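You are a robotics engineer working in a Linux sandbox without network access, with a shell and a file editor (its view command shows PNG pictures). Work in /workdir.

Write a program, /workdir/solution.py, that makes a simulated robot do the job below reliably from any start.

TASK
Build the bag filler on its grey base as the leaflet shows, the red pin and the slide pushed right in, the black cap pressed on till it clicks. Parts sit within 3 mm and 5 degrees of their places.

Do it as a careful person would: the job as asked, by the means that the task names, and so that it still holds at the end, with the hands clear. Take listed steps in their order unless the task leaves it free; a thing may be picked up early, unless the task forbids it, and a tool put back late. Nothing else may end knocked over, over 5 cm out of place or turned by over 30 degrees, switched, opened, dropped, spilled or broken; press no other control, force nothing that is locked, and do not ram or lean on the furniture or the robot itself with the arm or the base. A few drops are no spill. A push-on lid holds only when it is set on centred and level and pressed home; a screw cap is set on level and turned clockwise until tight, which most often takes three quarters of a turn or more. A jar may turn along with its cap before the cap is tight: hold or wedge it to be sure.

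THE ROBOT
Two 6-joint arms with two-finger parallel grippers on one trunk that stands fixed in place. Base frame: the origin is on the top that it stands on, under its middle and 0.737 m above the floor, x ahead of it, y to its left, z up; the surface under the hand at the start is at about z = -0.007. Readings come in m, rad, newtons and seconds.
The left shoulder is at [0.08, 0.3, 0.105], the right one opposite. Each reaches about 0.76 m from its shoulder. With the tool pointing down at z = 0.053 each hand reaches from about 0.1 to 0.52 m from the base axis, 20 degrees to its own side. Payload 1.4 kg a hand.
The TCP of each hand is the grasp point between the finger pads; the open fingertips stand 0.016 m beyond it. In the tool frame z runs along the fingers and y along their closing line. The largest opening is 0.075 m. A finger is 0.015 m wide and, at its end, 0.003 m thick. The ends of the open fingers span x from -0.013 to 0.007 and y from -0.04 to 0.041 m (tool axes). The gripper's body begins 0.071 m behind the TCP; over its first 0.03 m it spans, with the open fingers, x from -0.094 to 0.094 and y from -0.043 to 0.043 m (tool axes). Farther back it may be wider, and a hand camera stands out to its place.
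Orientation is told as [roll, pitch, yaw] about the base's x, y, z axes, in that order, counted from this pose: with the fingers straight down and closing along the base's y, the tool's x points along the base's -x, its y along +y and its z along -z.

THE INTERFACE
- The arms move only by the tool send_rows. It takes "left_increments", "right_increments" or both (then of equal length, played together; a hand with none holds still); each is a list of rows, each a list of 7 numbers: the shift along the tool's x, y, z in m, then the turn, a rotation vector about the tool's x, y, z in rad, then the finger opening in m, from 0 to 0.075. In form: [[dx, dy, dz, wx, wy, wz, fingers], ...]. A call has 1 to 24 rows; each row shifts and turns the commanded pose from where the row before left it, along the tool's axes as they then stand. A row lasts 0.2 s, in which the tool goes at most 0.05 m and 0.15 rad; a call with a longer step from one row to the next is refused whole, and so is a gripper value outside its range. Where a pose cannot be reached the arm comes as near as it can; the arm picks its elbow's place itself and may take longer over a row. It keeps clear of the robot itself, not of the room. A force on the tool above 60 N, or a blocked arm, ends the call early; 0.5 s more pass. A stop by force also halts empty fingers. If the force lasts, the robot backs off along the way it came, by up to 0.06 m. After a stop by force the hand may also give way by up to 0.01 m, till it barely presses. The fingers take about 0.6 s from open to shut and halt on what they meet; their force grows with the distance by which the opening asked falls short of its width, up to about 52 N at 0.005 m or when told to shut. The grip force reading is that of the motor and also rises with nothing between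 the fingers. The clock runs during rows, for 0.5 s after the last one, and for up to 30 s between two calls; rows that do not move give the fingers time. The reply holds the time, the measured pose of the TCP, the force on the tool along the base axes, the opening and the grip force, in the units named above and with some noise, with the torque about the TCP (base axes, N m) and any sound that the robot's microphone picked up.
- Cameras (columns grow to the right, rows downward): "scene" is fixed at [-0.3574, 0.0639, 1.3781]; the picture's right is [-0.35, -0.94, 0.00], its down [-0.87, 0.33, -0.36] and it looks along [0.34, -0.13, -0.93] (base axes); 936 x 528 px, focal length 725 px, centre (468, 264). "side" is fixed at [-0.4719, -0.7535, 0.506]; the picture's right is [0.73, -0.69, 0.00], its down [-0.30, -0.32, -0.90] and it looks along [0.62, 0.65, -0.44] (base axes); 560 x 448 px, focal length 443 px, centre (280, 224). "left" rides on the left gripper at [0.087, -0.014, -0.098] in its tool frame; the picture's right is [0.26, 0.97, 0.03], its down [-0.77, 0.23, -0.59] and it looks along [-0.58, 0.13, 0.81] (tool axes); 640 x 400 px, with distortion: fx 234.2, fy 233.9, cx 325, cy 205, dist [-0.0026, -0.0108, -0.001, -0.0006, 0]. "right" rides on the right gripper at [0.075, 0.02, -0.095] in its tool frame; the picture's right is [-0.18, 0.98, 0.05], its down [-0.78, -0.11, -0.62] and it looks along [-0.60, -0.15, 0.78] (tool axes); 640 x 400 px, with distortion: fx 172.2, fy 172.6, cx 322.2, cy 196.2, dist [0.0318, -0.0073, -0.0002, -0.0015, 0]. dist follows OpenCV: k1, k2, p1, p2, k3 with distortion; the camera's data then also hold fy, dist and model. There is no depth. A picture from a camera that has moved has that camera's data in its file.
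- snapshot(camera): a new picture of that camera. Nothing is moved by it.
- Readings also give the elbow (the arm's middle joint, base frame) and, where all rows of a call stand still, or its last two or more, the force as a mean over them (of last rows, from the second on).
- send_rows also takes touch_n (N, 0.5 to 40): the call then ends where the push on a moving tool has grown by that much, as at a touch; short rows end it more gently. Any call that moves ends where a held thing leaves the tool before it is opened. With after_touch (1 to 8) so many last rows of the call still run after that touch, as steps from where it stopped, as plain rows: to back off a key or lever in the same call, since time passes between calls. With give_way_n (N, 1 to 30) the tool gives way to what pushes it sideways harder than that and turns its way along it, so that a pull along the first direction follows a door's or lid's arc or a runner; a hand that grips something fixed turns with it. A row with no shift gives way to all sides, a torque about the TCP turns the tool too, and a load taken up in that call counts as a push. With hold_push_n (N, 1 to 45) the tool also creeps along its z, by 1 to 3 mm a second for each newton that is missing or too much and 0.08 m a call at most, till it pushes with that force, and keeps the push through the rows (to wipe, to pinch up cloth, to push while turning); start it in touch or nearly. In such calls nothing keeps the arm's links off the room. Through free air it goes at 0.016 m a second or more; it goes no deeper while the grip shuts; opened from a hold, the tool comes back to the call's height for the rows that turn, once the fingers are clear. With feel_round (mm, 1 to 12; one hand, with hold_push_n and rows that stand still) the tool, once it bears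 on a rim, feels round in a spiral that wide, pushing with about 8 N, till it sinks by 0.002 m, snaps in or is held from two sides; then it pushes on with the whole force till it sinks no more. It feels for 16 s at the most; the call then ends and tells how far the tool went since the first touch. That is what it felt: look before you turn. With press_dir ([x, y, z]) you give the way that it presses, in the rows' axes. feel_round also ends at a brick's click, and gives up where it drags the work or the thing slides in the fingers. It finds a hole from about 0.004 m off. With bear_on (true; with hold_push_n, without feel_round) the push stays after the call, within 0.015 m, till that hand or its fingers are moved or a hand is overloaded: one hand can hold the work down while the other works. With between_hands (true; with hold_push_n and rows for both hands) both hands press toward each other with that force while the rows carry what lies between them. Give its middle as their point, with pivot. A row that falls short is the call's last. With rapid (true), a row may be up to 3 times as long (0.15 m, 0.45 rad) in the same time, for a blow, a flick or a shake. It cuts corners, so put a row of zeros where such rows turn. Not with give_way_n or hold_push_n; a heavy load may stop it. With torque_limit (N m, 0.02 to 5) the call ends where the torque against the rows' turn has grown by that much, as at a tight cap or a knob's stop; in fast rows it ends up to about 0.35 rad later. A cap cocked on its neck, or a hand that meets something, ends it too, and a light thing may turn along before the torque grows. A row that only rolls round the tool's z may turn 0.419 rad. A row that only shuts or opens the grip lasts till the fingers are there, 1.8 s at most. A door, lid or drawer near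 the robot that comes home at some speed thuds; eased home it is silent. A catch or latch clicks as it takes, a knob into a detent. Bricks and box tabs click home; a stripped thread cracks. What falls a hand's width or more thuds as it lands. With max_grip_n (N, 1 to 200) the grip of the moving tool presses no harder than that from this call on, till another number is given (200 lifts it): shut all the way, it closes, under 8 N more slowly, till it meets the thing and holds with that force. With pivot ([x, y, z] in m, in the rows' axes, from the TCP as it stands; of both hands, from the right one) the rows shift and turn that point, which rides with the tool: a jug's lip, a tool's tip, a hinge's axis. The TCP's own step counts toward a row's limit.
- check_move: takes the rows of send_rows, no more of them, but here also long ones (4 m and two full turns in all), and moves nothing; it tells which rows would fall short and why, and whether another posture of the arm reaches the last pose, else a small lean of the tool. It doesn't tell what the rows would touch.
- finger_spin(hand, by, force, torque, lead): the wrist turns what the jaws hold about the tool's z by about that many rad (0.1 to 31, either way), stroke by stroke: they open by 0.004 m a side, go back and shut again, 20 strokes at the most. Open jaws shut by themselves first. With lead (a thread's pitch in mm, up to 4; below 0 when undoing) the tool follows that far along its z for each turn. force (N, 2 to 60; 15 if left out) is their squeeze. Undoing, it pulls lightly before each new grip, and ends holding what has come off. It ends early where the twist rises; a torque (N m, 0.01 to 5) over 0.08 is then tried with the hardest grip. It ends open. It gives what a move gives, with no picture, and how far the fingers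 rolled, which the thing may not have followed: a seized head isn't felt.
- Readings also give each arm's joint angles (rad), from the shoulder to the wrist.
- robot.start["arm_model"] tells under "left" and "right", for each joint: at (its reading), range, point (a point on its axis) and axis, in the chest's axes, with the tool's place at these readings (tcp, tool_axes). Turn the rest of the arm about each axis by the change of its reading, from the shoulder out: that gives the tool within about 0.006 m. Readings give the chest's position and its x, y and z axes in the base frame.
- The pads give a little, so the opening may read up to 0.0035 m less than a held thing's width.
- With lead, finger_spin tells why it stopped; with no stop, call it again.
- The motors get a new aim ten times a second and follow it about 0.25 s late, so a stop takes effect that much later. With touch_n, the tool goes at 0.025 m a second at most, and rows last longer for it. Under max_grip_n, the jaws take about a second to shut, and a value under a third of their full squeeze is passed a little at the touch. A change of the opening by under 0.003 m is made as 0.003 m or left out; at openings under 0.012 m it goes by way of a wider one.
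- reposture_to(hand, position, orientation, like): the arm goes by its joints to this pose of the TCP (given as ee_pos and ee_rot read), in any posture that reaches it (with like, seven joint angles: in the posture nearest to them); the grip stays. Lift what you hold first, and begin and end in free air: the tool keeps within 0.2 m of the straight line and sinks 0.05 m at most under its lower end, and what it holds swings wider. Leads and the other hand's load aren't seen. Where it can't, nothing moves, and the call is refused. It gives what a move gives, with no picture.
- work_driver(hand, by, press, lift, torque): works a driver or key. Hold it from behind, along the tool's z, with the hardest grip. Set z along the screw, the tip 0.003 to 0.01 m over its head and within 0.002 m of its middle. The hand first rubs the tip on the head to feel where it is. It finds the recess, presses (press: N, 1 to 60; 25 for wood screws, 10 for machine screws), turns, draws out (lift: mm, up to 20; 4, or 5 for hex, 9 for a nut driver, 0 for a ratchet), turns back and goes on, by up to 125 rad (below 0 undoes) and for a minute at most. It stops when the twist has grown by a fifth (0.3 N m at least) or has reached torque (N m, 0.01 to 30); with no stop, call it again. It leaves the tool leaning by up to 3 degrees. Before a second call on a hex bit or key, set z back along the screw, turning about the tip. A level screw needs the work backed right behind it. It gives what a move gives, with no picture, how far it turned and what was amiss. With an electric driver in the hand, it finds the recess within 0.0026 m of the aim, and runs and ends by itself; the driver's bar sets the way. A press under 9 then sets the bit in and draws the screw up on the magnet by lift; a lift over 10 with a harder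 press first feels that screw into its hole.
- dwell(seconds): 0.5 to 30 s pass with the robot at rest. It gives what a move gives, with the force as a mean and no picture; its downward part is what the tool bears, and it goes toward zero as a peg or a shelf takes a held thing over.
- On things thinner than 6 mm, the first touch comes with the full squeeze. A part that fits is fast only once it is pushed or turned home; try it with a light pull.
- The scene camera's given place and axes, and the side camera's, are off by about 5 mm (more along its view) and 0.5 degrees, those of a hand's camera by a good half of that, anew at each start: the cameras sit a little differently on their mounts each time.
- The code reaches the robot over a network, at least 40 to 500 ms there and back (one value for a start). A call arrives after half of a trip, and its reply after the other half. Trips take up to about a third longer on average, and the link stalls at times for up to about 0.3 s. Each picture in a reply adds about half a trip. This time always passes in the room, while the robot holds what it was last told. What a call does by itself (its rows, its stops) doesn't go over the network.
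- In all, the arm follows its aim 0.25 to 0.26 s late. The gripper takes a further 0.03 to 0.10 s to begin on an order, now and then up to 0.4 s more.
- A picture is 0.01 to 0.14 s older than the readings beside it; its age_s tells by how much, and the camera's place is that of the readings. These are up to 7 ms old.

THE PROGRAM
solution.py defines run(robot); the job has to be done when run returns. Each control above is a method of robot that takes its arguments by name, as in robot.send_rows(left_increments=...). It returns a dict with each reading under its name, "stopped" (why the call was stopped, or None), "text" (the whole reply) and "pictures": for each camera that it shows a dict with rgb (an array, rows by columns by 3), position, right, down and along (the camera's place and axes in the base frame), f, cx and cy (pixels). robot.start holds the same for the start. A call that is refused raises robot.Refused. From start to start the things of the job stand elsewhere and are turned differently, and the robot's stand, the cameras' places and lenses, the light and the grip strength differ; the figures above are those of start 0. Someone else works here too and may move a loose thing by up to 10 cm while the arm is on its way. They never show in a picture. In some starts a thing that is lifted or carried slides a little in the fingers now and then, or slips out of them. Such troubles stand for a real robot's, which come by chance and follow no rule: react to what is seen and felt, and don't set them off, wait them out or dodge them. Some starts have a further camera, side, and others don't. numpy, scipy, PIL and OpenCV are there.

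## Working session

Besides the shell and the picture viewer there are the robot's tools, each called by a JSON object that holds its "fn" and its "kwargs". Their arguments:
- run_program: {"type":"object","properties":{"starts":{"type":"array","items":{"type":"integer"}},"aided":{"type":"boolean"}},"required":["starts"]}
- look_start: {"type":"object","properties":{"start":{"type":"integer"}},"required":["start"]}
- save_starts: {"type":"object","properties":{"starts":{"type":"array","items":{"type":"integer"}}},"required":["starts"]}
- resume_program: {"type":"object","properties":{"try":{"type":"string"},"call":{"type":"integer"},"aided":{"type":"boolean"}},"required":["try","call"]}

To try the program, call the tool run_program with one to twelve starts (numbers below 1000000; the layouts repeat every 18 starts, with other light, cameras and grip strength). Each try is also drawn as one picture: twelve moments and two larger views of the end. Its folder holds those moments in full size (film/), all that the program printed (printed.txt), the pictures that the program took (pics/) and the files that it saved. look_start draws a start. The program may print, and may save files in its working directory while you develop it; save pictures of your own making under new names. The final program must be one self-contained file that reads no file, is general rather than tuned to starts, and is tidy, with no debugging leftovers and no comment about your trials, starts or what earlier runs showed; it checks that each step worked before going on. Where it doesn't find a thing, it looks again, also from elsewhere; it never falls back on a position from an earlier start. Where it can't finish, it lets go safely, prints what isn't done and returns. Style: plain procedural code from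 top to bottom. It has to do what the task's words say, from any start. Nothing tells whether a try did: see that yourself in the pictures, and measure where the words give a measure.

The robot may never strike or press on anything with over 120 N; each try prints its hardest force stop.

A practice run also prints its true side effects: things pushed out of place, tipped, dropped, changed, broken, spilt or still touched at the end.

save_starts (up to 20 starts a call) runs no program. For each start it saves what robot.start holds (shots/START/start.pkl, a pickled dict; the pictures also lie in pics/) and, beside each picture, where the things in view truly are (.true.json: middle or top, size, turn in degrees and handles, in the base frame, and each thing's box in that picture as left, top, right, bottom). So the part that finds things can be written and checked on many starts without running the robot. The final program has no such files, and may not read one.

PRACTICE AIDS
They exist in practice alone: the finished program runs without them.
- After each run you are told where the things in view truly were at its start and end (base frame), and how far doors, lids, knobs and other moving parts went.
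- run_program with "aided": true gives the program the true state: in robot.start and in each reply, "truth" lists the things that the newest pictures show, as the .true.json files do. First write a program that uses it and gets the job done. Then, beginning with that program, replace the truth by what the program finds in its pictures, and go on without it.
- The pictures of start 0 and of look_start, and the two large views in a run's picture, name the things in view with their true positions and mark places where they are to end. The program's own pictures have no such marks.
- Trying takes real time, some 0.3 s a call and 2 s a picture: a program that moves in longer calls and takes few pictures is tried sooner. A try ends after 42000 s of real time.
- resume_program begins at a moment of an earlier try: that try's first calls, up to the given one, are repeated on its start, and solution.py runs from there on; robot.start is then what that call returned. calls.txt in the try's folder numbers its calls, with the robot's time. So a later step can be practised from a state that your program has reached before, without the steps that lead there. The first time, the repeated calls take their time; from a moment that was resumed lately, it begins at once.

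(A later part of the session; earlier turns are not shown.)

```bash
cd /workdir/dev; cat p9_grips.py p7_move.py
```

```text
# ---------------------------------------------------------------- where each part goes and how it may be held

def about_z(count):
    return turn(2, np.arange(count) * 2 * np.pi / count)


def grips(point, heading, width, most, cost=0.0, best=0, frame=np.eye(4)):
    """Ways to pinch a point (mm), closing along a heading in the frame's xy plane, tilted by up to most degrees."""
    level = shift(np.array(point) * MM) @ frame @ turn(2, np.radians(heading - 90)) @ turn(1, np.pi)
    return [{"pose": level @ turn(2, flip) @ turn(1, np.radians(tilt)) @ shift(0, 0, -depth * MM), "width": width * MM,
             "opening": min(75, width + spare) * MM, "cost": cost + extra + ((abs(tilt) - best) / 45) ** 2}
            for flip in (0, np.pi) for tilt in range(-most, most + 1, 8)
            for depth, spare, extra in ((8, 22, 0), (8, 13, 0.2), (11, 10, 0.7))]


def place(parent, origin, depth, symmetry, holds, axes=np.eye(4), way=UP, tip=0, lean=0, reach=0,
          sides=((1, 1, 0), (1, -1, 0), (-1, 1, 0), (-1, -1, 0)), push=((0, 0, 0), DOWN, 0), shorts=(0,)):
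    """A part's pose on its parent and how it gets there; mm, degrees and newtons.

    It comes in against the way, over the depth. Its leading end lies at the height tip and enters leaning toward one
    of the sides, where its edge has that reach (below 0 for a sleeve). It is let go short of its place, by as little of
    the shorts as there is room for, and then pushed home: at a point, in a direction and with a force."""
    return {"parent": parent, "pose": shift(np.array(origin) * MM) @ axes, "depth": depth * MM, "way": np.array(way),
            "turns": about_z(symmetry), "grips": sum(holds, []), "tip": UP * tip * MM, "lean": np.radians(lean),
            "reach": reach * MM, "sides": unit(np.array(sides, float)), "button": np.array(push[0]) * MM,
            "push": np.array(push[1], float), "force": push[2], "shorts": shift(-np.outer(shorts, push[1]) * MM)}


PARTS = {
    "dish": place("base", (20, -42, 12), 3.3, 2, [grips((x, 0, 15), 90, 56, 48, abs(x) / 40) for x in (0, -22, 22)]
                  + [grips((44.5, 0, 15), 0, 1, 48, 1.2), grips((0, 27.5, 15), 90, 1, 48, 1.2)], lean=4, reach=48),
    "column": place("base", (-55, 35, 12), 48, 2,
                    [grips((0, 0, 132), heading, 20, 80, best=25) for heading in (0, 90)]
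                    + [grips((0, 0, 80), heading, 20, 96, 0.3, best=60) for heading in (0, 90)], lean=6, reach=14),
    "pin": place("base", (-55, 3.7, 34), 39, 36,
                 [grips((0, 0, z), 0, 18, 72, cost, 25, turn(0, np.pi / 2)) for z, cost in ((6, 0), (3, 0.2))]
                 + [grips((0, 0, 27), 90, 54, 0, 2, 0, turn(0, np.pi / 2))],
                 turn(0, -np.pi / 2), (0, -1, 0), tip=54, push=((0, 0, 0), UP, 3), shorts=(3, 6, 9, 12, 16, 20)),
    "head": place("column", (0, 0, 85), 51, 1,
                  [grips((0, 0, 62), 0, 30.8, 48), grips((0, 0, 48), 90, 30.8, 56, 0.5)]
                  + [grips((46.5, y, 45), 0, 7.7, 48, 1.5) for y in (-27, 27)] + [grips((104.2, -20, 45), 0, 7.7, 48, 2)],
                  tip=22.2, lean=6, reach=-14),
    "cap": place("column", (0, 0, 158), 10, 24, [grips((0, 0, 12), 90, 28, 48)], lean=6, reach=-6,
                 push=((0, 0, 14), DOWN, 48)),
    "spout": place("head", (75.3, -77.2, -27), 34, 24, [grips((0, 0, 46), 90, 54, 56)], lean=3, reach=16),
    "slide": place("head", (75.3, 0.6, 31.8), 20.7, 1, [grips((0, -51, 33), 90, 11, 48), grips((0, -51, 33), 0, 26.6, 48, 0.5)],
                   lean=4, reach=24, sides=((1, 0, 0), (-1, 0, 0)), push=((0, -57, 25), (0, 1, 0), 3), shorts=(5,)),
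    "cover": place("head", (75.3, 0, 54.2), 10.3, 2, [grips((0, 0, 17.5), heading, 47.2, 48) for heading in range(0, 180, 20)]),
    "hopper": place("cover", (0, 0, 5.1), 17, 24, [grips((46.6, 0, 76), 0, 3, 56)], lean=3, reach=20),
    "lid": place("hopper", (0, 0, 77.7), 6.3, 24, [grips((0, 0, 22), 90, 20, 48)], lean=2, reach=43),
}
TURNING_GRIPS = {name: sum([grips(*pinch, 180, 1, 120) for pinch in pinches], []) for name, pinches in {
    "dish": [((0, 0, 7), 90, 56)], "head": [((0, 0, 35), 90, 30.8), ((104.2, 0, 42), 0, 7.7)], "cap": [((0, 0, 4), 90, 28)],
    "spout": [((0, 0, 12), 90, 32)], "slide": [((0, -10, 8), 0, 48.4), ((0, -51, 33), 90, 11)],
    "cover": [((0, 0, 2), 90, 60), ((0, 0, 15), 0, 47.2)], "hopper": [((0, 0, 10), 90, 40.4)], "lid": [((0, 0, 20), 90, 20)]}.items()}
RETREAT = shift(np.outer([0, 0.015, 0.045], DOWN))
BACK = RETREAT[-1]
HOVER = 0.02


def symmetry(name):
    return 4 if name == "column" else len(PARTS[name]["turns"]) if name in PARTS else 1


def rest_poses(name):
    """The ways in which the thing can lie on a level top, the upright one first."""
    body = BODY[name]
    if name not in PARTS:
        return [np.eye(4)]
    middle, downs = body["inside"].mean(0), [DOWN]
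    faces = ConvexHull(body["corners"]).equations
    heights = -faces @ np.r_[middle, 1]
    for down, height in sorted(zip(faces[:, :3], heights), key=lambda face: face[1]):
        rocked = unit(down + 0.15 * unit(np.cross(down, np.random.default_rng(0).normal(size=(40, 3)))))
        steady_there = (((body["corners"] - middle) @ rocked.T).max(0) > height - 0.25 * MM).all()
        if steady_there and (apply(about_z(symmetry(name)), np.array(downs)) @ down).max() < 0.97:
            downs.append(down)
    poses = [pose_of(Rotation.align_vectors([DOWN], [down])[0].as_matrix()) for down in downs]
    return [shift(0, 0, -apply(pose, body["corners"])[:, 2].min()) @ pose for pose in poses]


def goal_of(world, name):
    """Where the part belongs; a parent that is not built yet counts as built."""
    parent = PARTS[name]["parent"]
    below = where(world, parent) if parent in world["built"] else goal_of(world, parent)
    return below @ PARTS[name]["pose"]


def way_out(world, name):
    return where(world, "base")[:3, :3] @ PARTS[name]["way"]


def entries(world, name):
    """The poses in which the part may be let go at its place, the lifts that take it out of there, and their costs."""
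    part, goal, way = PARTS[name], goal_of(world, name), way_out(world, name)
    poses = goal @ part["shorts"]
    out = (poses - goal)[:, :3, 3] @ way
    return poses, np.outer(part["depth"] - out + HOVER, way), (out / 0.011) ** 3


def usable_grips(world, hand, name):
    """The grips in which nothing but the pads touches the part; there are further ones for a part that has tipped over.

    They cost more where the open fingers pass close by it, and where the camera misses what lies before its leading end."""
    part, body, result = PARTS[name], [(BODY[name], np.eye(4))], []
    view, before = view_of(world["robot"].start["pictures"][hand]), part["tip"] - 0.025 * part["way"] @ part["pose"][:3, :3]
    for grip in part["grips"] + (TURNING_GRIPS.get(name, []) if where(world, name)[2, 2] < 0.5 else []):
        shut, wide = (hand_balls(world, hand, opening) for opening in (grip["width"] + 5 * MM, grip["opening"]))
        beside = gaps(body, apply(grip["pose"] @ RETREAT, wide[:, :3]), wide[:, 3]).min()
        if beside > MM and gaps(body, apply(grip["pose"], shut[:, :3]), shut[:, 3]) > 0.3 * MM:
            sees = in_picture(view, project(view, apply(inv(grip["pose"] @ world["mount"][hand]), [before])))[0]
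            result.append({**grip, "hand": hand, "cost": grip["cost"] + shortage(beside, 6 * MM) + 1.2 * (not sees)})
    return result


def shortage(gap, ample):
    return np.maximum(1 - gap / ample, 0) ** 2


def failure_costs(world, hand, tools):
    """A cost for tool poses that are like those at which something has failed."""
    return sum(2.5 * np.exp(-2 * (((tools - pose) * [1, 1, 1, 15]) ** 2).sum((1, 2))) for pose in world["failed"][hand])


def tool_costs(world, grip, tools, lifts, things, spare, margin):
    """What it costs to work at each tool pose, and to draw back or to lift from there; inf without reach or room."""
    hand, stages = grip["hand"], np.concatenate([tools @ RETREAT[:, None], [shift(lifts) @ tools, tools]])
    joints = joints_for(root(world, hand), stages)
    slack, strain = joint_room(joints - joint_error(world, hand)).min(0), (joints[0] / [4, 3, 9, 9, 1.5, 3.5]) ** 2
    free = np.tile(np.where(slack > spare, 1.0, -1.0), (len(stages), 1))
    wide, shut = (hand_balls(world, hand, grip[key]) for key in ("opening", "width"))
    for stage in (0, 2, 3, 1, 4):
        left = free.min(0) > margin
        if left.any():
            free[stage, left] = room(world, hand, joints[stage, left], wide if stage < len(RETREAT) else shut, things)
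    costs = (strain.sum(1) + 3 * np.maximum(0.25 - slack, 0) + shortage(free[1::2].min(0), 0.012)
             + 1.5 * shortage(free.min(0), 0.005) + 4 * (free.min(0) < MM) + failure_costs(world, hand, tools))
    return np.where(free.min(0) > margin, costs, np.inf)


def work_costs(world, name, holds, poses, lifts, spare=0.08, margin=MM):
    """What it costs to hold the part at the poses and move it by their lifts; by grip, pose and symmetric turn."""
    things, turns = surroundings(world, [name]), PARTS[name]["turns"]
    costs, kinds = np.zeros((len(holds), len(poses), len(turns))), [(grip["hand"], grip["opening"]) for grip in holds]
    for kind in set(kinds):
        alike = [i for i in range(len(holds)) if kinds[i] == kind]
        for some in np.array_split(alike, min(len(alike), costs[alike].size // 4000 + 1)):
            tools = poses[:, None] @ turns @ np.array([holds[i]["pose"] for i in some])[:, None, None]
            moves = np.broadcast_to(np.reshape(lifts, (-1, 1, 3)), tools.shape[:3] + (3,))
            costs[some] = tool_costs(world, holds[some[0]], tools.reshape(-1, 4, 4), moves.reshape(-1, 3), things,
                                     spare, margin).reshape(tools.shape[:3])
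    return costs


def free_spots(world, name, any_side=False):
    """Some poses in which the part can be set down on free table within reach, on its handiest side or on any."""
    body, things, rests, result = BODY[name], surroundings(world, [name])[:-1], rest_poses(name), []
    spots = np.array([(x, y, 0) for x in np.arange(0.14, 0.57, 0.03) for y in np.arange(-0.21, 0.61, 0.03)])
    spots = spots[(spots[:, 1] > world["rightmost"]) & (np.linalg.norm(np.abs(spots) - shoulder("left"), axis=1) < 0.52)]
    for rest in rests if any_side else [rests[name in ("head", "pin")]]:
        poses = shift(spots)[:, None] @ about_z(12) @ shift(-apply(rest, body["middle"]) * [1, 1, 0]) @ rest
        poses = where(world, "table") @ world["dice"].permutation(poses.reshape(-1, 4, 4))
        skin = apply(rest, np.vstack([body["skin"], body["inside"][:200]]))
        footprint = apply(inv(rest), thinned(np.vstack([skin, skin * [1, 1, 0]]), 0.015))
        free = gaps(things, apply(poses, footprint), 0.0, 0.025)
        result.append(poses[np.argsort(-free)[:min(120, (free > 0.016).sum())]])
    return np.concatenate(result) @ world["dice"].choice(about_z(symmetry(name)), sum(map(len, result)))


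def detour_costs(world, name, holds, taking, giving, spots, shun):
    """By grip and spot, the cost of setting the part down there and taking it on to its place with one or two new grips."""
    count, prices = min(120, 900 // len(PARTS[name]["turns"])), np.array([grip["cost"] for grip in holds])
    some = np.unique([np.argsort(np.minimum(costs, 99) + world["dice"].uniform(0, 1.5, len(holds)))[:count] for costs in (taking, giving)])
    there = np.full((len(holds), len(spots)), np.inf)
    there[some] = work_costs(world, name, [holds[i] for i in some], spots, UP * 0.04).min(2) + 1.5
    for _ in range(2):
        onward = (there + giving[:, None]).min(0)
        giving = np.minimum(giving, (there + onward).min(1) + prices + 2)
    for point in shun:
        onward += 30 * shortage(np.linalg.norm(apply(spots, BODY[name]["corners"]) - point, axis=2).min(1), 0.15)
    return taking[:, None] + there + onward


def plan_carry(world, name, shun=()):
    """The best way to take the part to its place, or to a spot from which a new grip can take it on.

    With points to shun, it is always a spot, far from them. Gives the cost, which is inf where there is no way, the
    grip, the symmetric turn of the part that goes with it, and the spot if there is one."""
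    holds = [grip for hand in HANDS for grip in usable_grips(world, hand, name)]
    prices, (poses, lifts, outs) = np.array([grip["cost"] for grip in holds]), entries(world, name)
    lift = UP * 0.05 if world["parent"][name] == "table" else lifts[0]
    here = work_costs(world, name, holds, where(world, name)[None], lift, 0.06, -4 * MM)[:, 0]
    taking = here.min(1) + prices
    giving = 1.5 * ((work_costs(world, name, holds, poses, lifts).min(2) + outs).min(1) + prices)
    best = (here.min(1) + giving).argmin()
    cost, stop = np.inf if len(shun) else here[best].min() + giving[best], []
    for any_side, extra in ((False, 3.5), (True, 10)):
        spots = free_spots(world, name, any_side) if cost > taking.min() + giving.min() + extra else []
        totals = detour_costs(world, name, holds, taking, giving, spots, shun) if len(spots) else np.array(np.inf)
        totals = totals + any_side * WEIGHT.get(name, 0)
        if totals.min() < cost:
            cost, best, stop = totals.min(), totals.min(1).argmin(), spots[[totals.min(0).argmin()]]
    return {"cost": cost, "hand": holds[best]["hand"], "grip": holds[best], "lift": lift, "spots": stop,
            "twist": PARTS[name]["turns"][here[best].argmin()]}


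def destination(world, name, plan, poses, lifts, prices=0):
    """The best of the poses for letting go of the part as it is now held, or None. Turns the part's frame to suit."""
    grip = {**plan["grip"], "pose": inv(world["value"][name])}
    costs = work_costs(world, name, [grip], poses, lifts, 0.02, -1.5 * MM)[0] + np.reshape(prices, (-1, 1))
    pose, twist = np.unravel_index(costs.argmin(), costs.shape)
    if not np.isfinite(costs.min()):
        return None
    world["value"][name] = world["value"][name] @ inv(PARTS[name]["turns"][twist])
    return poses[pose]


# ---------------------------------------------------------------- moving

PARKED = np.array([0.0, -0.15, -0.85, 1.1, 0.0, 0.0])
LOOKOUT = np.array([0.0, -0.2, 0.0, 1.47, 0.0, 0.0])
HIGH = 0.22
STIFFNESS = np.array([80.0, 80, 80, 10, 10, 10])
MOST_SAG = spread(12, 12, 15, 4.5, 4.5, 4.5)
SHAKE = np.radians([0.4, 0.8, -0.8, 0.8, -0.5, 0.5])
FADING = np.array([1.6, 1.3, 1.1, 0.9, 0.7, 0.5, 0.3, 0])


def take_in(world, reply):
    world["reply"] = reply
    for sound in re.findall(r"\b(snap|click|pop)\b", reply["text"]):
        world["clicked"] = sound != "pop"
    for hand in HANDS:
        note_hand(world, hand, read_pose(reply, hand))
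        world["opening"][hand] = reply[hand + "_opening"]


def check_holds(world):
    """Raises RuntimeError where fingers have shut on nothing because their part has slipped out."""
    for hand in HANDS:
        name = held_by(world, hand)
        if name and world["opening"][hand] < 0.5 * world["held width"]:
            world["fallen"][name] = where(world, name)[:2, 3]
            world["doubtful"].add(name)
            forget(world, name)
            raise RuntimeError(f"the {name} has slipped out of the fingers")


def aims_for(world, hand, joints, leads=0.0):
    """The poses to command for true joint angles, with these leads and the one that bears the held part."""
    held = held_by(world, hand)
    middle = apply(world["value"][held], BODY[held]["skin"].mean(0)) if held else np.zeros(3)
    leads = leads + torques_for(hand, joints, middle, UP * WEIGHT.get(held, 0)) / STIFFNESS
    return tool_pose(ROOT[hand], np.clip(joints - joint_error(world, hand) - droop(hand, joints) + leads, LOWEST, HIGHEST))


def shaking(sizes):
    """Leads that go to and fro from row to row, which keeps the joints from sticking."""
    return np.outer(sizes * (-1.0) ** np.arange(len(sizes)), SHAKE)


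def sag(world, hand):
    """How far the commanded pose lies beyond the one that should hold the hand where it is."""
    return between(aims_for(world, hand, true_joints(world, hand)), world["aim"][hand])


def row_lengths(steps):
    return np.maximum(np.linalg.norm(steps[:, :3], axis=1) / 0.045, np.linalg.norm(steps[:, 3:], axis=1) / 0.135)


def send(world, hand, aims):
    """Commands the poses, one a row, with further rows where a step is too long. Gives what was amiss, or None."""
    before = np.concatenate([world["aim"][hand][None], aims[:-1]])
    steps = between(before, aims)
    counts = (row_lengths(steps) / 1.05).astype(int) + 1
    aims = np.concatenate([nudged(pose, step * np.arange(1, count + 1)[:, None] / count)
                           for pose, step, count in zip(before, steps, counts)])
    for first in range(0, len(aims), 24):
        poses = np.concatenate([world["aim"][hand][None], aims[first:first + 24]])
        rows = np.c_[between(np.eye(4), inv(poses[:-1]) @ poses[1:]), np.full(len(poses) - 1, world["jaws"][hand])]
        try:
            reply = world["robot"].send_rows(**{hand + "_increments": rows.tolist()})
        except world["robot"].Refused:
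            return "refused"
        take_in(world, reply)
        amiss = reply["stopped"] or ("out of reach" if "out of reach" in reply["text"] else None)
        world["aim"][hand] = world["read"][hand] if amiss else poses[-1]
        check_holds(world)
        if amiss:
            return amiss
    return None


def paced(world, hand, legs, pace):
    """The poses to command, row by row, for legs that are dense lists of true joint angles. Rests between legs."""
    aims, last = [], world["aim"][hand]
    for leg in legs:
        poses = np.concatenate([last[None], aims_for(world, hand, leg)])
        steps = between(poses[:-1], poses[1:])
        lengths = row_lengths(steps)
        ends = np.cumsum(lengths + 1e-9)
        stops = np.linspace(0, ends[-1], int(ends[-1] / pace) + 2)[1:]
        index = np.minimum(np.searchsorted(ends, stops), len(ends) - 1)
        share = 1 - (ends[index] - stops) / (lengths[index] + 1e-9)
        aims += [last] * bool(aims) + list(nudged(poses[index], steps[index] * share[:, None]))
        last = aims[-1]
    return np.array(aims)


def straight(world, hand, end):
    """Joint angles along the tool's straight way to a pose."""
    start = where(world, hand)
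    return joints_for(root(world, hand), nudged(start, np.linspace(0, 1, 25)[1:, None] * between(start, end)))


def missed_by(world, hand, pose):
    """How far the hand is from the pose, with a degree counted as a millimetre and a half."""
    miss = between(where(world, hand), pose)
    return np.linalg.norm(miss * [1, 1, 1, 0.085, 0.085, 0.085])


def glide(world, hand, pose, within=1.5 * MM, pace=0.5):
    """Goes straight to the pose and settles there with a fading shake, making up for the sag. Tells whether it is there.

    The commanded pose is then reckoned without that sag, so that later moves make up for it too."""
    ahead = np.zeros(6)
    for count in range(1, 5):
        leg = straight(world, hand, pose)
        if not reachable(world, hand, leg).all():
            return False
        aims = np.concatenate([paced(world, hand, [leg], pace), aims_for(world, hand, leg[-1], shaking(FADING))])
        if send(world, hand, nudged(aims, ahead)):
            return False
        ahead += (np.clip(sag(world, hand), -MOST_SAG, MOST_SAG) - ahead) / np.sqrt(count)
        if missed_by(world, hand, pose) < within + MM * (count - 1):
            world["aim"][hand] = nudged(world["aim"][hand], -ahead)
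            return True
    return False


def set_jaws(world, hand, opening):
    if opening != world["jaws"][hand]:
        world["jaws"][hand] = opening
        send(world, hand, world["aim"][hand][None])


def travel(world, hand, goal, opening=None):
    """Takes the arm round all obstacles to the joint angles. Tells whether it got there.

    For a new opening, the fingers close before the move or open after it."""
    opening = world["jaws"][hand] if opening is None else opening
    set_jaws(world, hand, min(opening, world["jaws"][hand]))
    for _ in range(3):
        if (np.abs(sag(world, hand)) > MOST_SAG).any():
            world["aim"][hand] = nudged(world["aim"][hand], -sag(world, hand))
        corners = route(world, hand, goal)
        if corners is not None:
            legs = [densely(a, b) for a, b in zip(corners, corners[1:])]
            if not send(world, hand, paced(world, hand, legs, 1.0)):
                set_jaws(world, hand, opening)
                return True
    return False


def rise(world, hand):
    """Lifts the hand straight up over all loose things; it leans outward as far as the wrist needs."""
    start, joints = where(world, hand), true_joints(world, hand)
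    lean = max(0.0, joints[1:4].sum() - 1.22) * np.array([np.sin(joints[0]), -np.cos(joints[0]), 0])
    return start[2, 3] > HIGH or glide(world, hand, nudged(start, np.r_[0, 0, HIGH - start[2, 3], lean]), 0.02)


def park(world, hand):
    """Raises the arm and swings it away from the work, out of the other one's way. Tells whether it did."""
    now, options = true_joints(world, hand), PARKED + np.outer(np.arange(-4, 5) * 0.3, np.eye(6)[0])
    busy = np.linspace(shoulder(OTHER[hand]), where(world, "base")[:3, 3], 6)
    nearest = np.linalg.norm((tool_pose(root(world, hand), options)[:, None, :3, 3] - busy)[..., :2], axis=2).min(1)
    free = room(world, hand, options, carried_by(world, hand, 0.075), surroundings(world) + other_arm(world, hand))
    costs = 8 * np.maximum(0.3 - nearest, 0) + 200 * np.maximum(0.045 - free, 0) + 0.2 * np.abs(options[:, 0] - now[0])
    return any(np.abs(now - goal).max() < 0.1 or travel(world, hand, goal) for goal in options[np.argsort(costs)[:3]])


def exert(world, hand, poses, forces=np.zeros(3), point=np.zeros(3), shake=0.0):
    """Commands true tool poses, one a row, with the lead that makes a point of the tool press with the forces.

    Gives what was amiss, or None."""
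    joints = joints_for(root(world, hand), np.array(poses))
    if not reachable(world, hand, joints, -0.15).all():
        return "out of reach"
    leads = torques_for(hand, joints, point, forces) / STIFFNESS + shaking(shake * np.ones(len(poses)))
    return send(world, hand, aims_for(world, hand, joints, leads))
```

```bash
cd /workdir/dev; cat p8_look.py p10b_survey.py p2_parts.py
```

```text
# ---------------------------------------------------------------- looking

SHINY = ("dish", "cover")


def see(world, camera):
    view = {**view_of(world["robot"].snapshot(camera=camera)["pictures"][camera]), "camera": camera + " camera"}
    if camera in HANDS:
        note_hand(world, camera, view["pose"] @ inv(world["mount"][camera]))
    return {**view, "read": dict(world["read"])}


def unsure(world, name, slack, moved=np.zeros(3), about=None):
    """A copy of the world in which the thing has moved so far along its parent's axes, give or take the slack."""
    changed = at_readings(world, world["read"])
    changed["value"][name] = shift(moved) @ world["value"][name]
    doubt(changed, name, slack, about)
    return changed


def sunk(world, name):
    """Whether the part seems to lie deep in the base or the table; other edges must then have passed for its own."""
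    ground = [(BODY["base"], where(world, "base")), (TABLE, where(world, "table") @ shift(0, 0, -4 * MM))]
    return gaps(ground, apply(where(world, name), BODY[name]["inside"]), 0.0) < -4.5 * MM


def recognise(world, views, names, others=()):
    """Corrects the beliefs by the pictures if they show these things about where they should be. Tells whether.

    The others are worlds in which something has moved; one of them wins where it fits clearly better."""
    results, enough = [], 0.43 if names[0] in SHINY else 0.48
    for fitted in [world, *others]:
        matches = []
        for view in views:
            match, after = fit(at_readings(fitted, view["read"]), view, shapes_of(names))
            matches.append(max(match, 0.3))
            fitted = after if match >= enough - 0.07 else fitted
        seen = max(matches) >= enough and not (names[0] in SHINY and sunk(fitted, names[0]))
        results.append((seen, sum(matches) - 0.05 * bool(results), fitted))
    seen, _, fitted = max(results, key=lambda result: result[:2])
    if seen:
        world.update(at_readings(fitted, world["read"]))
    return seen


def see_work(world, view):
    """Finds what is built so far, which may have been shifted. Tells whether the picture shows it."""
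    return recognise(world, [view], world["built"], [unsure(world, "base", spread(far, far, 0, 0, 0, 3)) for far in (6, 32)])


def viewpoint(world, hand, points, sides, far, avoid):
    """Joint angles from which the camera sees the points well, from about so far off toward one of the sides.

    Gives their cost too, which is inf where there are none."""
    dice, target, count = world["dice"], points.mean(0), 6000
    joints = dice.uniform([0, 0, 0, 0.1, -1.3, -1.7], [0, 0, 0, 1.9, 1.3, 1.7], (count, 6))
    joints[:, 0] = np.arctan2(*(target - shoulder(hand))[1::-1])
    axes, mount = tool_pose(root(world, hand), joints)[:, :3, :3], world["value"][hand + " camera"]
    rays = axes @ mount[:3, :3] @ unit(np.array([0, -0.3, 1]))
    spans = far * np.exp(dice.uniform(-0.15, 1.0, count))
    joints = joints_for(root(world, hand), pose_of(axes, target - rays * spans[:, None] - axes @ mount[:3, 3]))
    costs = (8 * (1 - (-rays @ unit(np.array(sides, float)).T).max(1)) + 3 * np.abs(np.log(spans / far))
             + 0.12 * np.abs(joints - true_joints(world, hand)).sum(1))
    order = np.flatnonzero(reachable(world, hand, joints, 0.08))
    order, best = order[np.argsort(costs[order])], []
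    things, carried = surroundings(world) + other_arm(world, hand), hand_balls(world, hand, 0.075)
    while len(order) and len(best) < 30:
        some, order = order[:200], order[200:]
        free = np.minimum(room(world, hand, joints[some], carried, things + avoid), headroom(world, hand, joints[some], carried))
        best += list(some[free > 0.025][:40])
    for i in best:
        tool = tool_pose(root(world, hand), joints[i])
        eye = (tool @ mount)[:3, 3]
        costs[i] += 5 * (1 - unhidden(eye, points + 0.02 * unit(eye - points), things + gripper(tool, 0.075)).mean())
    return min([(costs[i], joints[i]) for i in best], key=lambda pair: pair[0], default=(np.inf, None))


def outline_of(world, name):
    return apply(where(world, name), thinned(BODY[name]["skin"], BODY[name]["radius"] / 2))


def look_at(world, hands, points, sides, far, avoid=()):
    """A picture of the points by whichever of these hands is empty and can take it best, or None."""
    options = [(*viewpoint(world, hand, points, sides, far, list(avoid)), hand) for hand in hands if not held_by(world, hand)]
    for cost, joints, hand in sorted(options, key=lambda option: option[0]):
        if np.isfinite(cost) and travel(world, hand, joints, 0.075):
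            return see(world, hand)
    return None


# ---------------------------------------------------------------- keeping track of where things are

OVERHEAD = [(0, 0, 1), (-1, 0, 1)]
SWINGS = [(0, 0), (-0.75, -0.65), (-1.5, -1.3)], [(0.7, 0.75), (1.35, 1.5)]


def look_over(world, name):
    """A close picture of the thing where it is believed to be, or None; and whether it shows the thing."""
    view = look_at(world, HANDS, outline_of(world, name), OVERHEAD[name == "column":], 0.17 + BODY[name]["radius"] / 2)
    names = world["built"] if name == "base" else [name]
    slack = spread(6, 6, 3, 8, 8, 5) if name in world["fallen"] else spread(6, 6, 1, 1, 1, 5)
    if not view or not recognise(world, [view], names, [unsure(world, name, slack)]) or name in PARTS and sunk(world, name):
        return view, False
    clear = prepared(world, view)
    return view, not clear or evidence(name, [(1.0, clear)], where(world, name))[0] > 0.45


def next_spot(world, name, views, last, looked):
    """Where to look for a lost thing: by turns where little is seen near its last place, and where it seems to be."""
    views = usable(world, views)
    if len(looked) % 2 and views:
        spots = likely_tiles(world, name, views, PATCHES[name][0][2] * MM, 0.04)
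    else:
        spots = apply(where(world, "table"), TOP[::6, ::6].reshape(-1, 3) + 0.015 * UP)
        spots = spots[gaps(surroundings(world, ["board", "base"])[:-1], spots[:, None], 0.0) > 0.01]
        seen = np.minimum(sum(clarity(view, spots)[1] for view in views), 1)
        spots = spots[np.argsort(0.07 * len(looked) * seen + np.linalg.norm(spots - last, axis=1))]
    return next((spot for spot in spots if all(np.linalg.norm((spot - other)[:2]) > 0.07 for other in looked)), last)


def locate(world, name, views=()):
    """Makes sure by a close look of where the thing is, and searches for it if it is not there. Tells whether it is found."""
    views, looked, last = list(views), [], where(world, name)[:3, 3] * [1, 1, 0]
    for _ in range(14):
        if known(world, name):
            view, there = look_over(world, name)
            if there:
                world["doubtful"].discard(name)
                return True
            forget(world, name)
        else:
            looked.append(next_spot(world, name, views, last, looked))
            view = look_at(world, HANDS, looked[-1] + 0.03 * about_z(6)[:, :3, 0], OVERHEAD, 0.26)
        views += [view] * bool(view) + [see(world, "scene")]
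        world["doubtful"].add(name)
        if find(world, name, views) > 0.9:
            world["doubtful"].discard(name)
    return False


def look_round(world, swings):
    """Pictures from high over the table, with the arms swung in turn. The left one minds a wall not yet seen."""
    views = []
    for pair in swings:
        for hand, swing in zip(HANDS, pair):
            joints = LOOKOUT + np.eye(6)[0] * (min(swing, 0) if hand == "left" and not known(world, "leaflet") else swing)
            if room(world, hand, joints[None], carried_by(world, hand, 0.075), surroundings(world))[0] < 0.025:
                joints = LOOKOUT
            if travel(world, hand, joints):
                views.append(see(world, hand))
        views.append(see(world, "scene"))
    return views


def survey(world):
    """Finds all things, and the arms' errors with them. Gives the names of the parts that are not found."""
    for hand in HANDS:
        fit_fingers(world, {**view_of(world["robot"].start["pictures"][hand]), "camera": hand + " camera"}, hand)
    views = [see(world, "scene")]
    for hand in HANDS:
        rise(world, hand)
    for swings, enough in zip(SWINGS, (0.9, 0.6)):
        fresh = look_round(world, swings)
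        views += fresh
        for name in ("hopper", "spout", "head", "lid"):
            if not known(world, name) and find(world, name, views, 0.8, 2):
                world["doubtful"].discard(name)
        for view in fresh:
            if view["camera"] != "scene camera" and placed(world):
                recognise(world, [view], [name for name in BODY if known(world, name)])
        for name in ("board", "leaflet"):
            if not known(world, name):
                find(world, name, views, enough)
    for name in ("base", "hopper", "spout", "head", "lid", "slide", "cover", "dish", "column", "cap", "pin"):
        if not known(world, name) and find(world, name, views) > 0.85 and name != "column":
            world["doubtful"].discard(name)
    doubtful = sorted(world["doubtful"], key=lambda name: -BODY[name]["corners"][:, 2].max())
    missing = [name for name in doubtful if not locate(world, name, views)]
    world["rightmost"] = min([pose[1, 3] for _, pose in placed(world)], default=0.0)
    for hand in HANDS if known(world, "base") else ():
        park(world, OTHER[hand])
        for side in ((0, HANDS[hand], 1.5), (-1, 0, 0.8)):
            view = look_at(world, [hand], outline_of(world, "base"), [side], 0.24)
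            if view and not see_work(world, view) and not locate(world, "base"):
                return missing + ["base"]
    return missing


def check_table(world):
    """Looks from afar whether the work and the loose parts still lie where they did, and finds those that don't."""
    views = usable(world, [see(world, "scene")])
    for name in ["base"] + loose_parts(world):
        pose = where(world, name)
        rated = best_views([{**view, "things": [thing for thing in view["things"] if thing[0] is not BODY[name]]} for view in views],
                           apply(pose, BODY[name]["middle"]), BODY[name]["radius"])
        if rated and rated[0][0] > 0.6 and evidence(name, rated, pose)[0] < 0.25:
            locate(world, name)


def find_hole(world):
    """Turns the column's frame so that its cross hole runs along y, as close looks show. Tells whether they do."""
    near = np.stack(np.meshgrid([-1.5, 0, 1.5], 0, np.arange(-3, 3.1, 1.5)), -1).reshape(-1, 1, 3)
    darkness = np.full(2, np.nan)
    for rising in (0.6, 0.9, 0.4, 0.7):
        pose = where(world, "column")
        headings = np.pi / 4 + np.arange(4) * np.pi / 2 if np.isnan(darkness).sum() != 1 else np.pi * (np.isnan(darkness[0]) / 2 + np.arange(2))
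        sides = (pose @ turn(2, headings))[:, :3, 0] + 0.7 * rising * UP
        view = look_at(world, HANDS, apply(pose, [(0, 0, 0.022), (0, 0, 0.04)]), sides, 0.15)
        if not view or not recognise(world, [view], ["column"]):
            continue
        camera = where(world, view["camera"])
        for i, face in enumerate(where(world, "column") @ about_z(4)):
            mouth = apply(face, [(0, 0.012, 0.022)])
            if unit(camera[:3, 3] - mouth) @ face[:3, 1] > 0.35 and unhidden(camera[:3, 3], mouth, blockers(world, view)):
                inner, outer = (np.log(sample(view["tone"], project(view, apply(inv(camera) @ face, points * MM))).mean(2))
                                for points in (ring((0, 10, 22), radius, 1)[0] + near for radius in (1.7, 6)))
                darkness[i % 2] = np.fmax(darkness[i % 2], (np.quantile(outer, 0.25, axis=1) - inner.mean(1)).max())
        across = np.diff(np.nan_to_num(darkness, nan=0.05))[0]
        if abs(across) > 0.07:
            world["value"]["column"] = world["value"]["column"] @ turn(2, np.pi / 2 * (across > 0))
            return True
    return False


# ---------------------------------------------------------------- the things, in mm, each in its own frame

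UP, DOWN = np.array([0.0, 0, 1]), np.array([0.0, 0, -1])


DISH_QUARTER = [np.array([(0, 0, 0), (41, 0, 0), (41, 20, 0), (37, 24, 0), (0, 24, 0),
                          (0, 0, 4), (44.6, 0, 4), (44.6, 21.5, 4), (38.5, 27.6, 4), (0, 27.6, 4)])] + [
    np.array([(x - inner * (x > 0), y - inner * (y > 0), z) for x, y in ends for inner in (0, 1) for z in (4, 19.9)])
    for ends in (((0, 27.6), (38.5, 27.6)), ((38.5, 27.6), (44.6, 21.5)), ((44.6, 21.5), (44.6, 0)))]


def dish_edges(height, inset, facing):
    """The dish's rounded outline at one height; it faces outward where no other way is given."""
    radius, edges = 9.7 - inset, []
    for quarter, (x, y) in enumerate(((1, 1), (-1, 1), (-1, -1), (1, -1))):
        edges.append(ring((35.3 * x, 18.3 * y, height), radius, 2, 2, quarter * np.pi / 2, (quarter + 1) * np.pi / 2))
    for s in (-1, 1):
        edges.append(line((35.3 * s, (inset - 28) * s, height), (-35.3 * s, (inset - 28) * s, height))[:2])
        edges.append(line(((45 - inset) * s, 18.3 * s, height), ((45 - inset) * s, -18.3 * s, height))[:2])
    return [(edge, unit(edge[0] * [1, 2, 0]) if facing is None else facing) for edge in edges]


def finger(side):
    """A finger, with its inner face at y = 0."""
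    blade = [(-6, 0, 16), (6.5, 0, 16), (-6, 2.5, 16), (6.5, 2.5, 16), (-45, 0, -34), (6.7, 0, -14), (6.7, 7.5, -14),
             (-29, 7.5, -14), (6.7, 0, -34), (6.7, 15, -34), (-45, 13, -34)]
    root = [(-45, 0, -34), (6.7, 0, -34), (6.7, 15, -34), (-45, 13, -34), (7, 22.5, -51), (7, 28, -62), (7, 3, -62),
            (-70, 0, -62), (-70, 26, -62), (-60, 0, -52)]
    edges = [((-5.4, 0, 16), (-45.6, 1.3, -33.6)), ((6.5, 1.6, 16), (6.7, 7.1, -14)),
             ((6.7, 7.1, -14), (7.1, 22.2, -51.2)), ((7.1, 22.2, -51.2), (1.2, 28.1, -61)),
             ((-5.4, 0, 16), (6.5, 1.6, 16))] + [((1.2, 28.1, -61), (6.5, 5.1, -63.2))] * (side < 0)
    flip = np.array([1, side, 1])
    return solid([blade * flip, root * flip, box(-91, -60, 0, 24, -66, -58) * flip], plain=True,
                 marks=[(line(a * flip, b * flip, 2.5), (20, 0, -20)) for a, b in edges])


SHEET = [(-210, -96, 0), (210, -96, 0), (210, 52, 263), (-210, 52, 263)]
BODY = {
    "base": solid([box(-84.5, 84.5, -81.5, 81.5, 0.8, 11.2)] + frame(-55, 35, 10.3, 10.3, 5.5, 12, 60)
                  + frame(20, -42, 46, 29, 3, 12, 15.3), spacing=3,
                  marks=[(ring((-55, 35 + 15.8 * s, 34), 3.6, 1), (0, s, 0)) for s in (-1, 1)]),
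    "dish": solid([slab * s for s in ((1, 1, 1), (-1, 1, 1), (1, -1, 1), (-1, -1, 1)) for slab in DISH_QUARTER],
                  plain=True, marks=dish_edges(20, 0.3, UP) + dish_edges(1.7, 1.7, None)),
    "column": solid([box(-10, 10, -10, 10, 0, 158), box(-15, 15, -15, 15, 100.6, 107.2)],
                    [(0, 0, [(0, 158), (5, 158), (5, 168), (0, 168)])],
                    marks=[(ring((0, 10 * s, 22), 3.6, 1), (0, s, 0)) for s in (-1, 1)]),
    "pin": solid(turned=[(0, 0, [(0, 0), (9, 0), (9, 15.3), (2.8, 15.3), (2.8, 50), (1, 54), (0, 54)])], spacing=1.5),
    "head": solid(frame(0, 0, 10.2, 10.2, 5.2, 22.2, 60)
                  + [box(15.4, 42.6, -9, 9, 22.2, 50), box(42.6, 108, -45, 47, 22.2, 31.8),
                     box(42.6, 50.3, -45, 47, 31.8, 52.5), box(100.3, 108, -45, 47, 31.8, 52.5),
                     box(63, 87.6, -45, -38.5, 0, 22.2), box(63, 87.6, -57, -45, 0, 7)],
                  [(75.3, -77.2, [(17.8, 0), (26, 0), (26, 7), (17.8, 7)])]
                  + [(75.3 + x, 0, [(0, 52.5), (2.3, 52.5), (2.3, 62), (0, 64)]) for x in (-28.8, 28.8)], spacing=2.5),
    "cap": solid(turned=[(0, 0, [(0, 0), (14, 0), (14, 12), (11.6, 14), (0, 14)])], spacing=1.5),
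    "spout": solid(turned=[(0, 0, [(14, 0), (16, 0), (16, 34), (27, 34), (27, 54), (24, 54), (24, 44.3), (14, 34.5)])]),
    "slide": solid([box(-24.2, 24.2, -45.6, 69, 0, 20.4), box(-29, 29, -57, -45.6, 0, 20.4),
                    box(-13.3, 13.3, -56.6, -45.6, 20.4, 42)],
                   marks=[(ring((0, 0, 20.4), 17.6), UP), (ring((0, 0, 0), 17.6), DOWN)]),
    "cover": solid([box(-36, 36, -30, 30, 0, 5.1)], [(0, 0, [(21.5, 5.1), (23.6, 5.1), (23.6, 22), (21.5, 22)])],
                   marks=[(ring((x, 0, 5.1), radius), UP) for x, radius in ((0, 18.9), (-28.7, 2.8), (28.7, 2.8))]),
    "hopper": solid(turned=[(0, 0, [(18.4, 0), (20.2, 0), (20.2, 23.5), (48, 58), (48, 84), (45.3, 84), (45.3, 59.6), (18.4, 24.2)])],
                    spacing=3),
    "lid": solid(turned=[(0, 0, [(0, 0), (42, 0), (42, 6.3), (49, 6.3), (49, 9.5), (9.5, 10), (9.9, 28), (0, 28)])],
                 spacing=2.5),
    "board": solid([box(-110, 110, -140, 140, 0, 8), box(-54, 56, -21, 39, 8, 30), box(-82, -60, -108, -78, 8, 22)]
                   + frame(-71, 103, 10.8, 10.8, 7.2, 8, 30), spacing=6),
    "leaflet": solid([np.array([(x, y, z) for x in (-210, 210) for y, z in ((-96, 0), (52, 263), (96, 0))], float)],
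                     marks=[(line(a, b, 5), (0, -9, 4)) for a, b in zip(SHEET, SHEET[1:] + SHEET[:1])], plain=True, spacing=10),
}
WEIGHT = {"column": 2.5, "head": 8.0, "slide": 1.3, "cover": 0.6, "hopper": 0.8, "dish": 0.6}
FINGER = {side: finger(side) for side in (-1, 1)}
PALM = solid([box(-96, 8, -50, 50, -92, -62), box(-77, -11, -33, 33, -200, -92)], plain=True, spacing=10)
CAMERA = solid([box(-20, 20, -20, 20, -25, 15)], plain=True, spacing=10)
ARM_LINKS = [solid([box(*sides)], plain=True, spacing=10) for sides in (
    (-40, 55, -45, 45, -110, 35), (-38, 38, -50, 50, -30, 300), (-45, 285, -44, 44, 15, 100), (-35, 118, -45, 45, -48, 98))]
STAND = [(solid(blocks, turned, plain=True, spacing=20), np.eye(4)) for blocks, turned in (
    ([], [(0, 0, [(0, -10), (54, -10), (54, 50), (42, 55), (42, 115), (0, 115)])]),
    ([np.vstack([box(-28, 18, -22, 22, 100, 101), box(-180, -128, -22, 22, 540, 541)])], []),
    ([box(-170, -55, -60, 60, 600, 715), box(-180, -128, -22, 22, 540, 600)], []),
    *[([box(20, 100, y - 105, y + 105, -10, 22), box(20, 100, y - 42, y + 42, 22, 70)], []) for y in (-300, 300)])]
```

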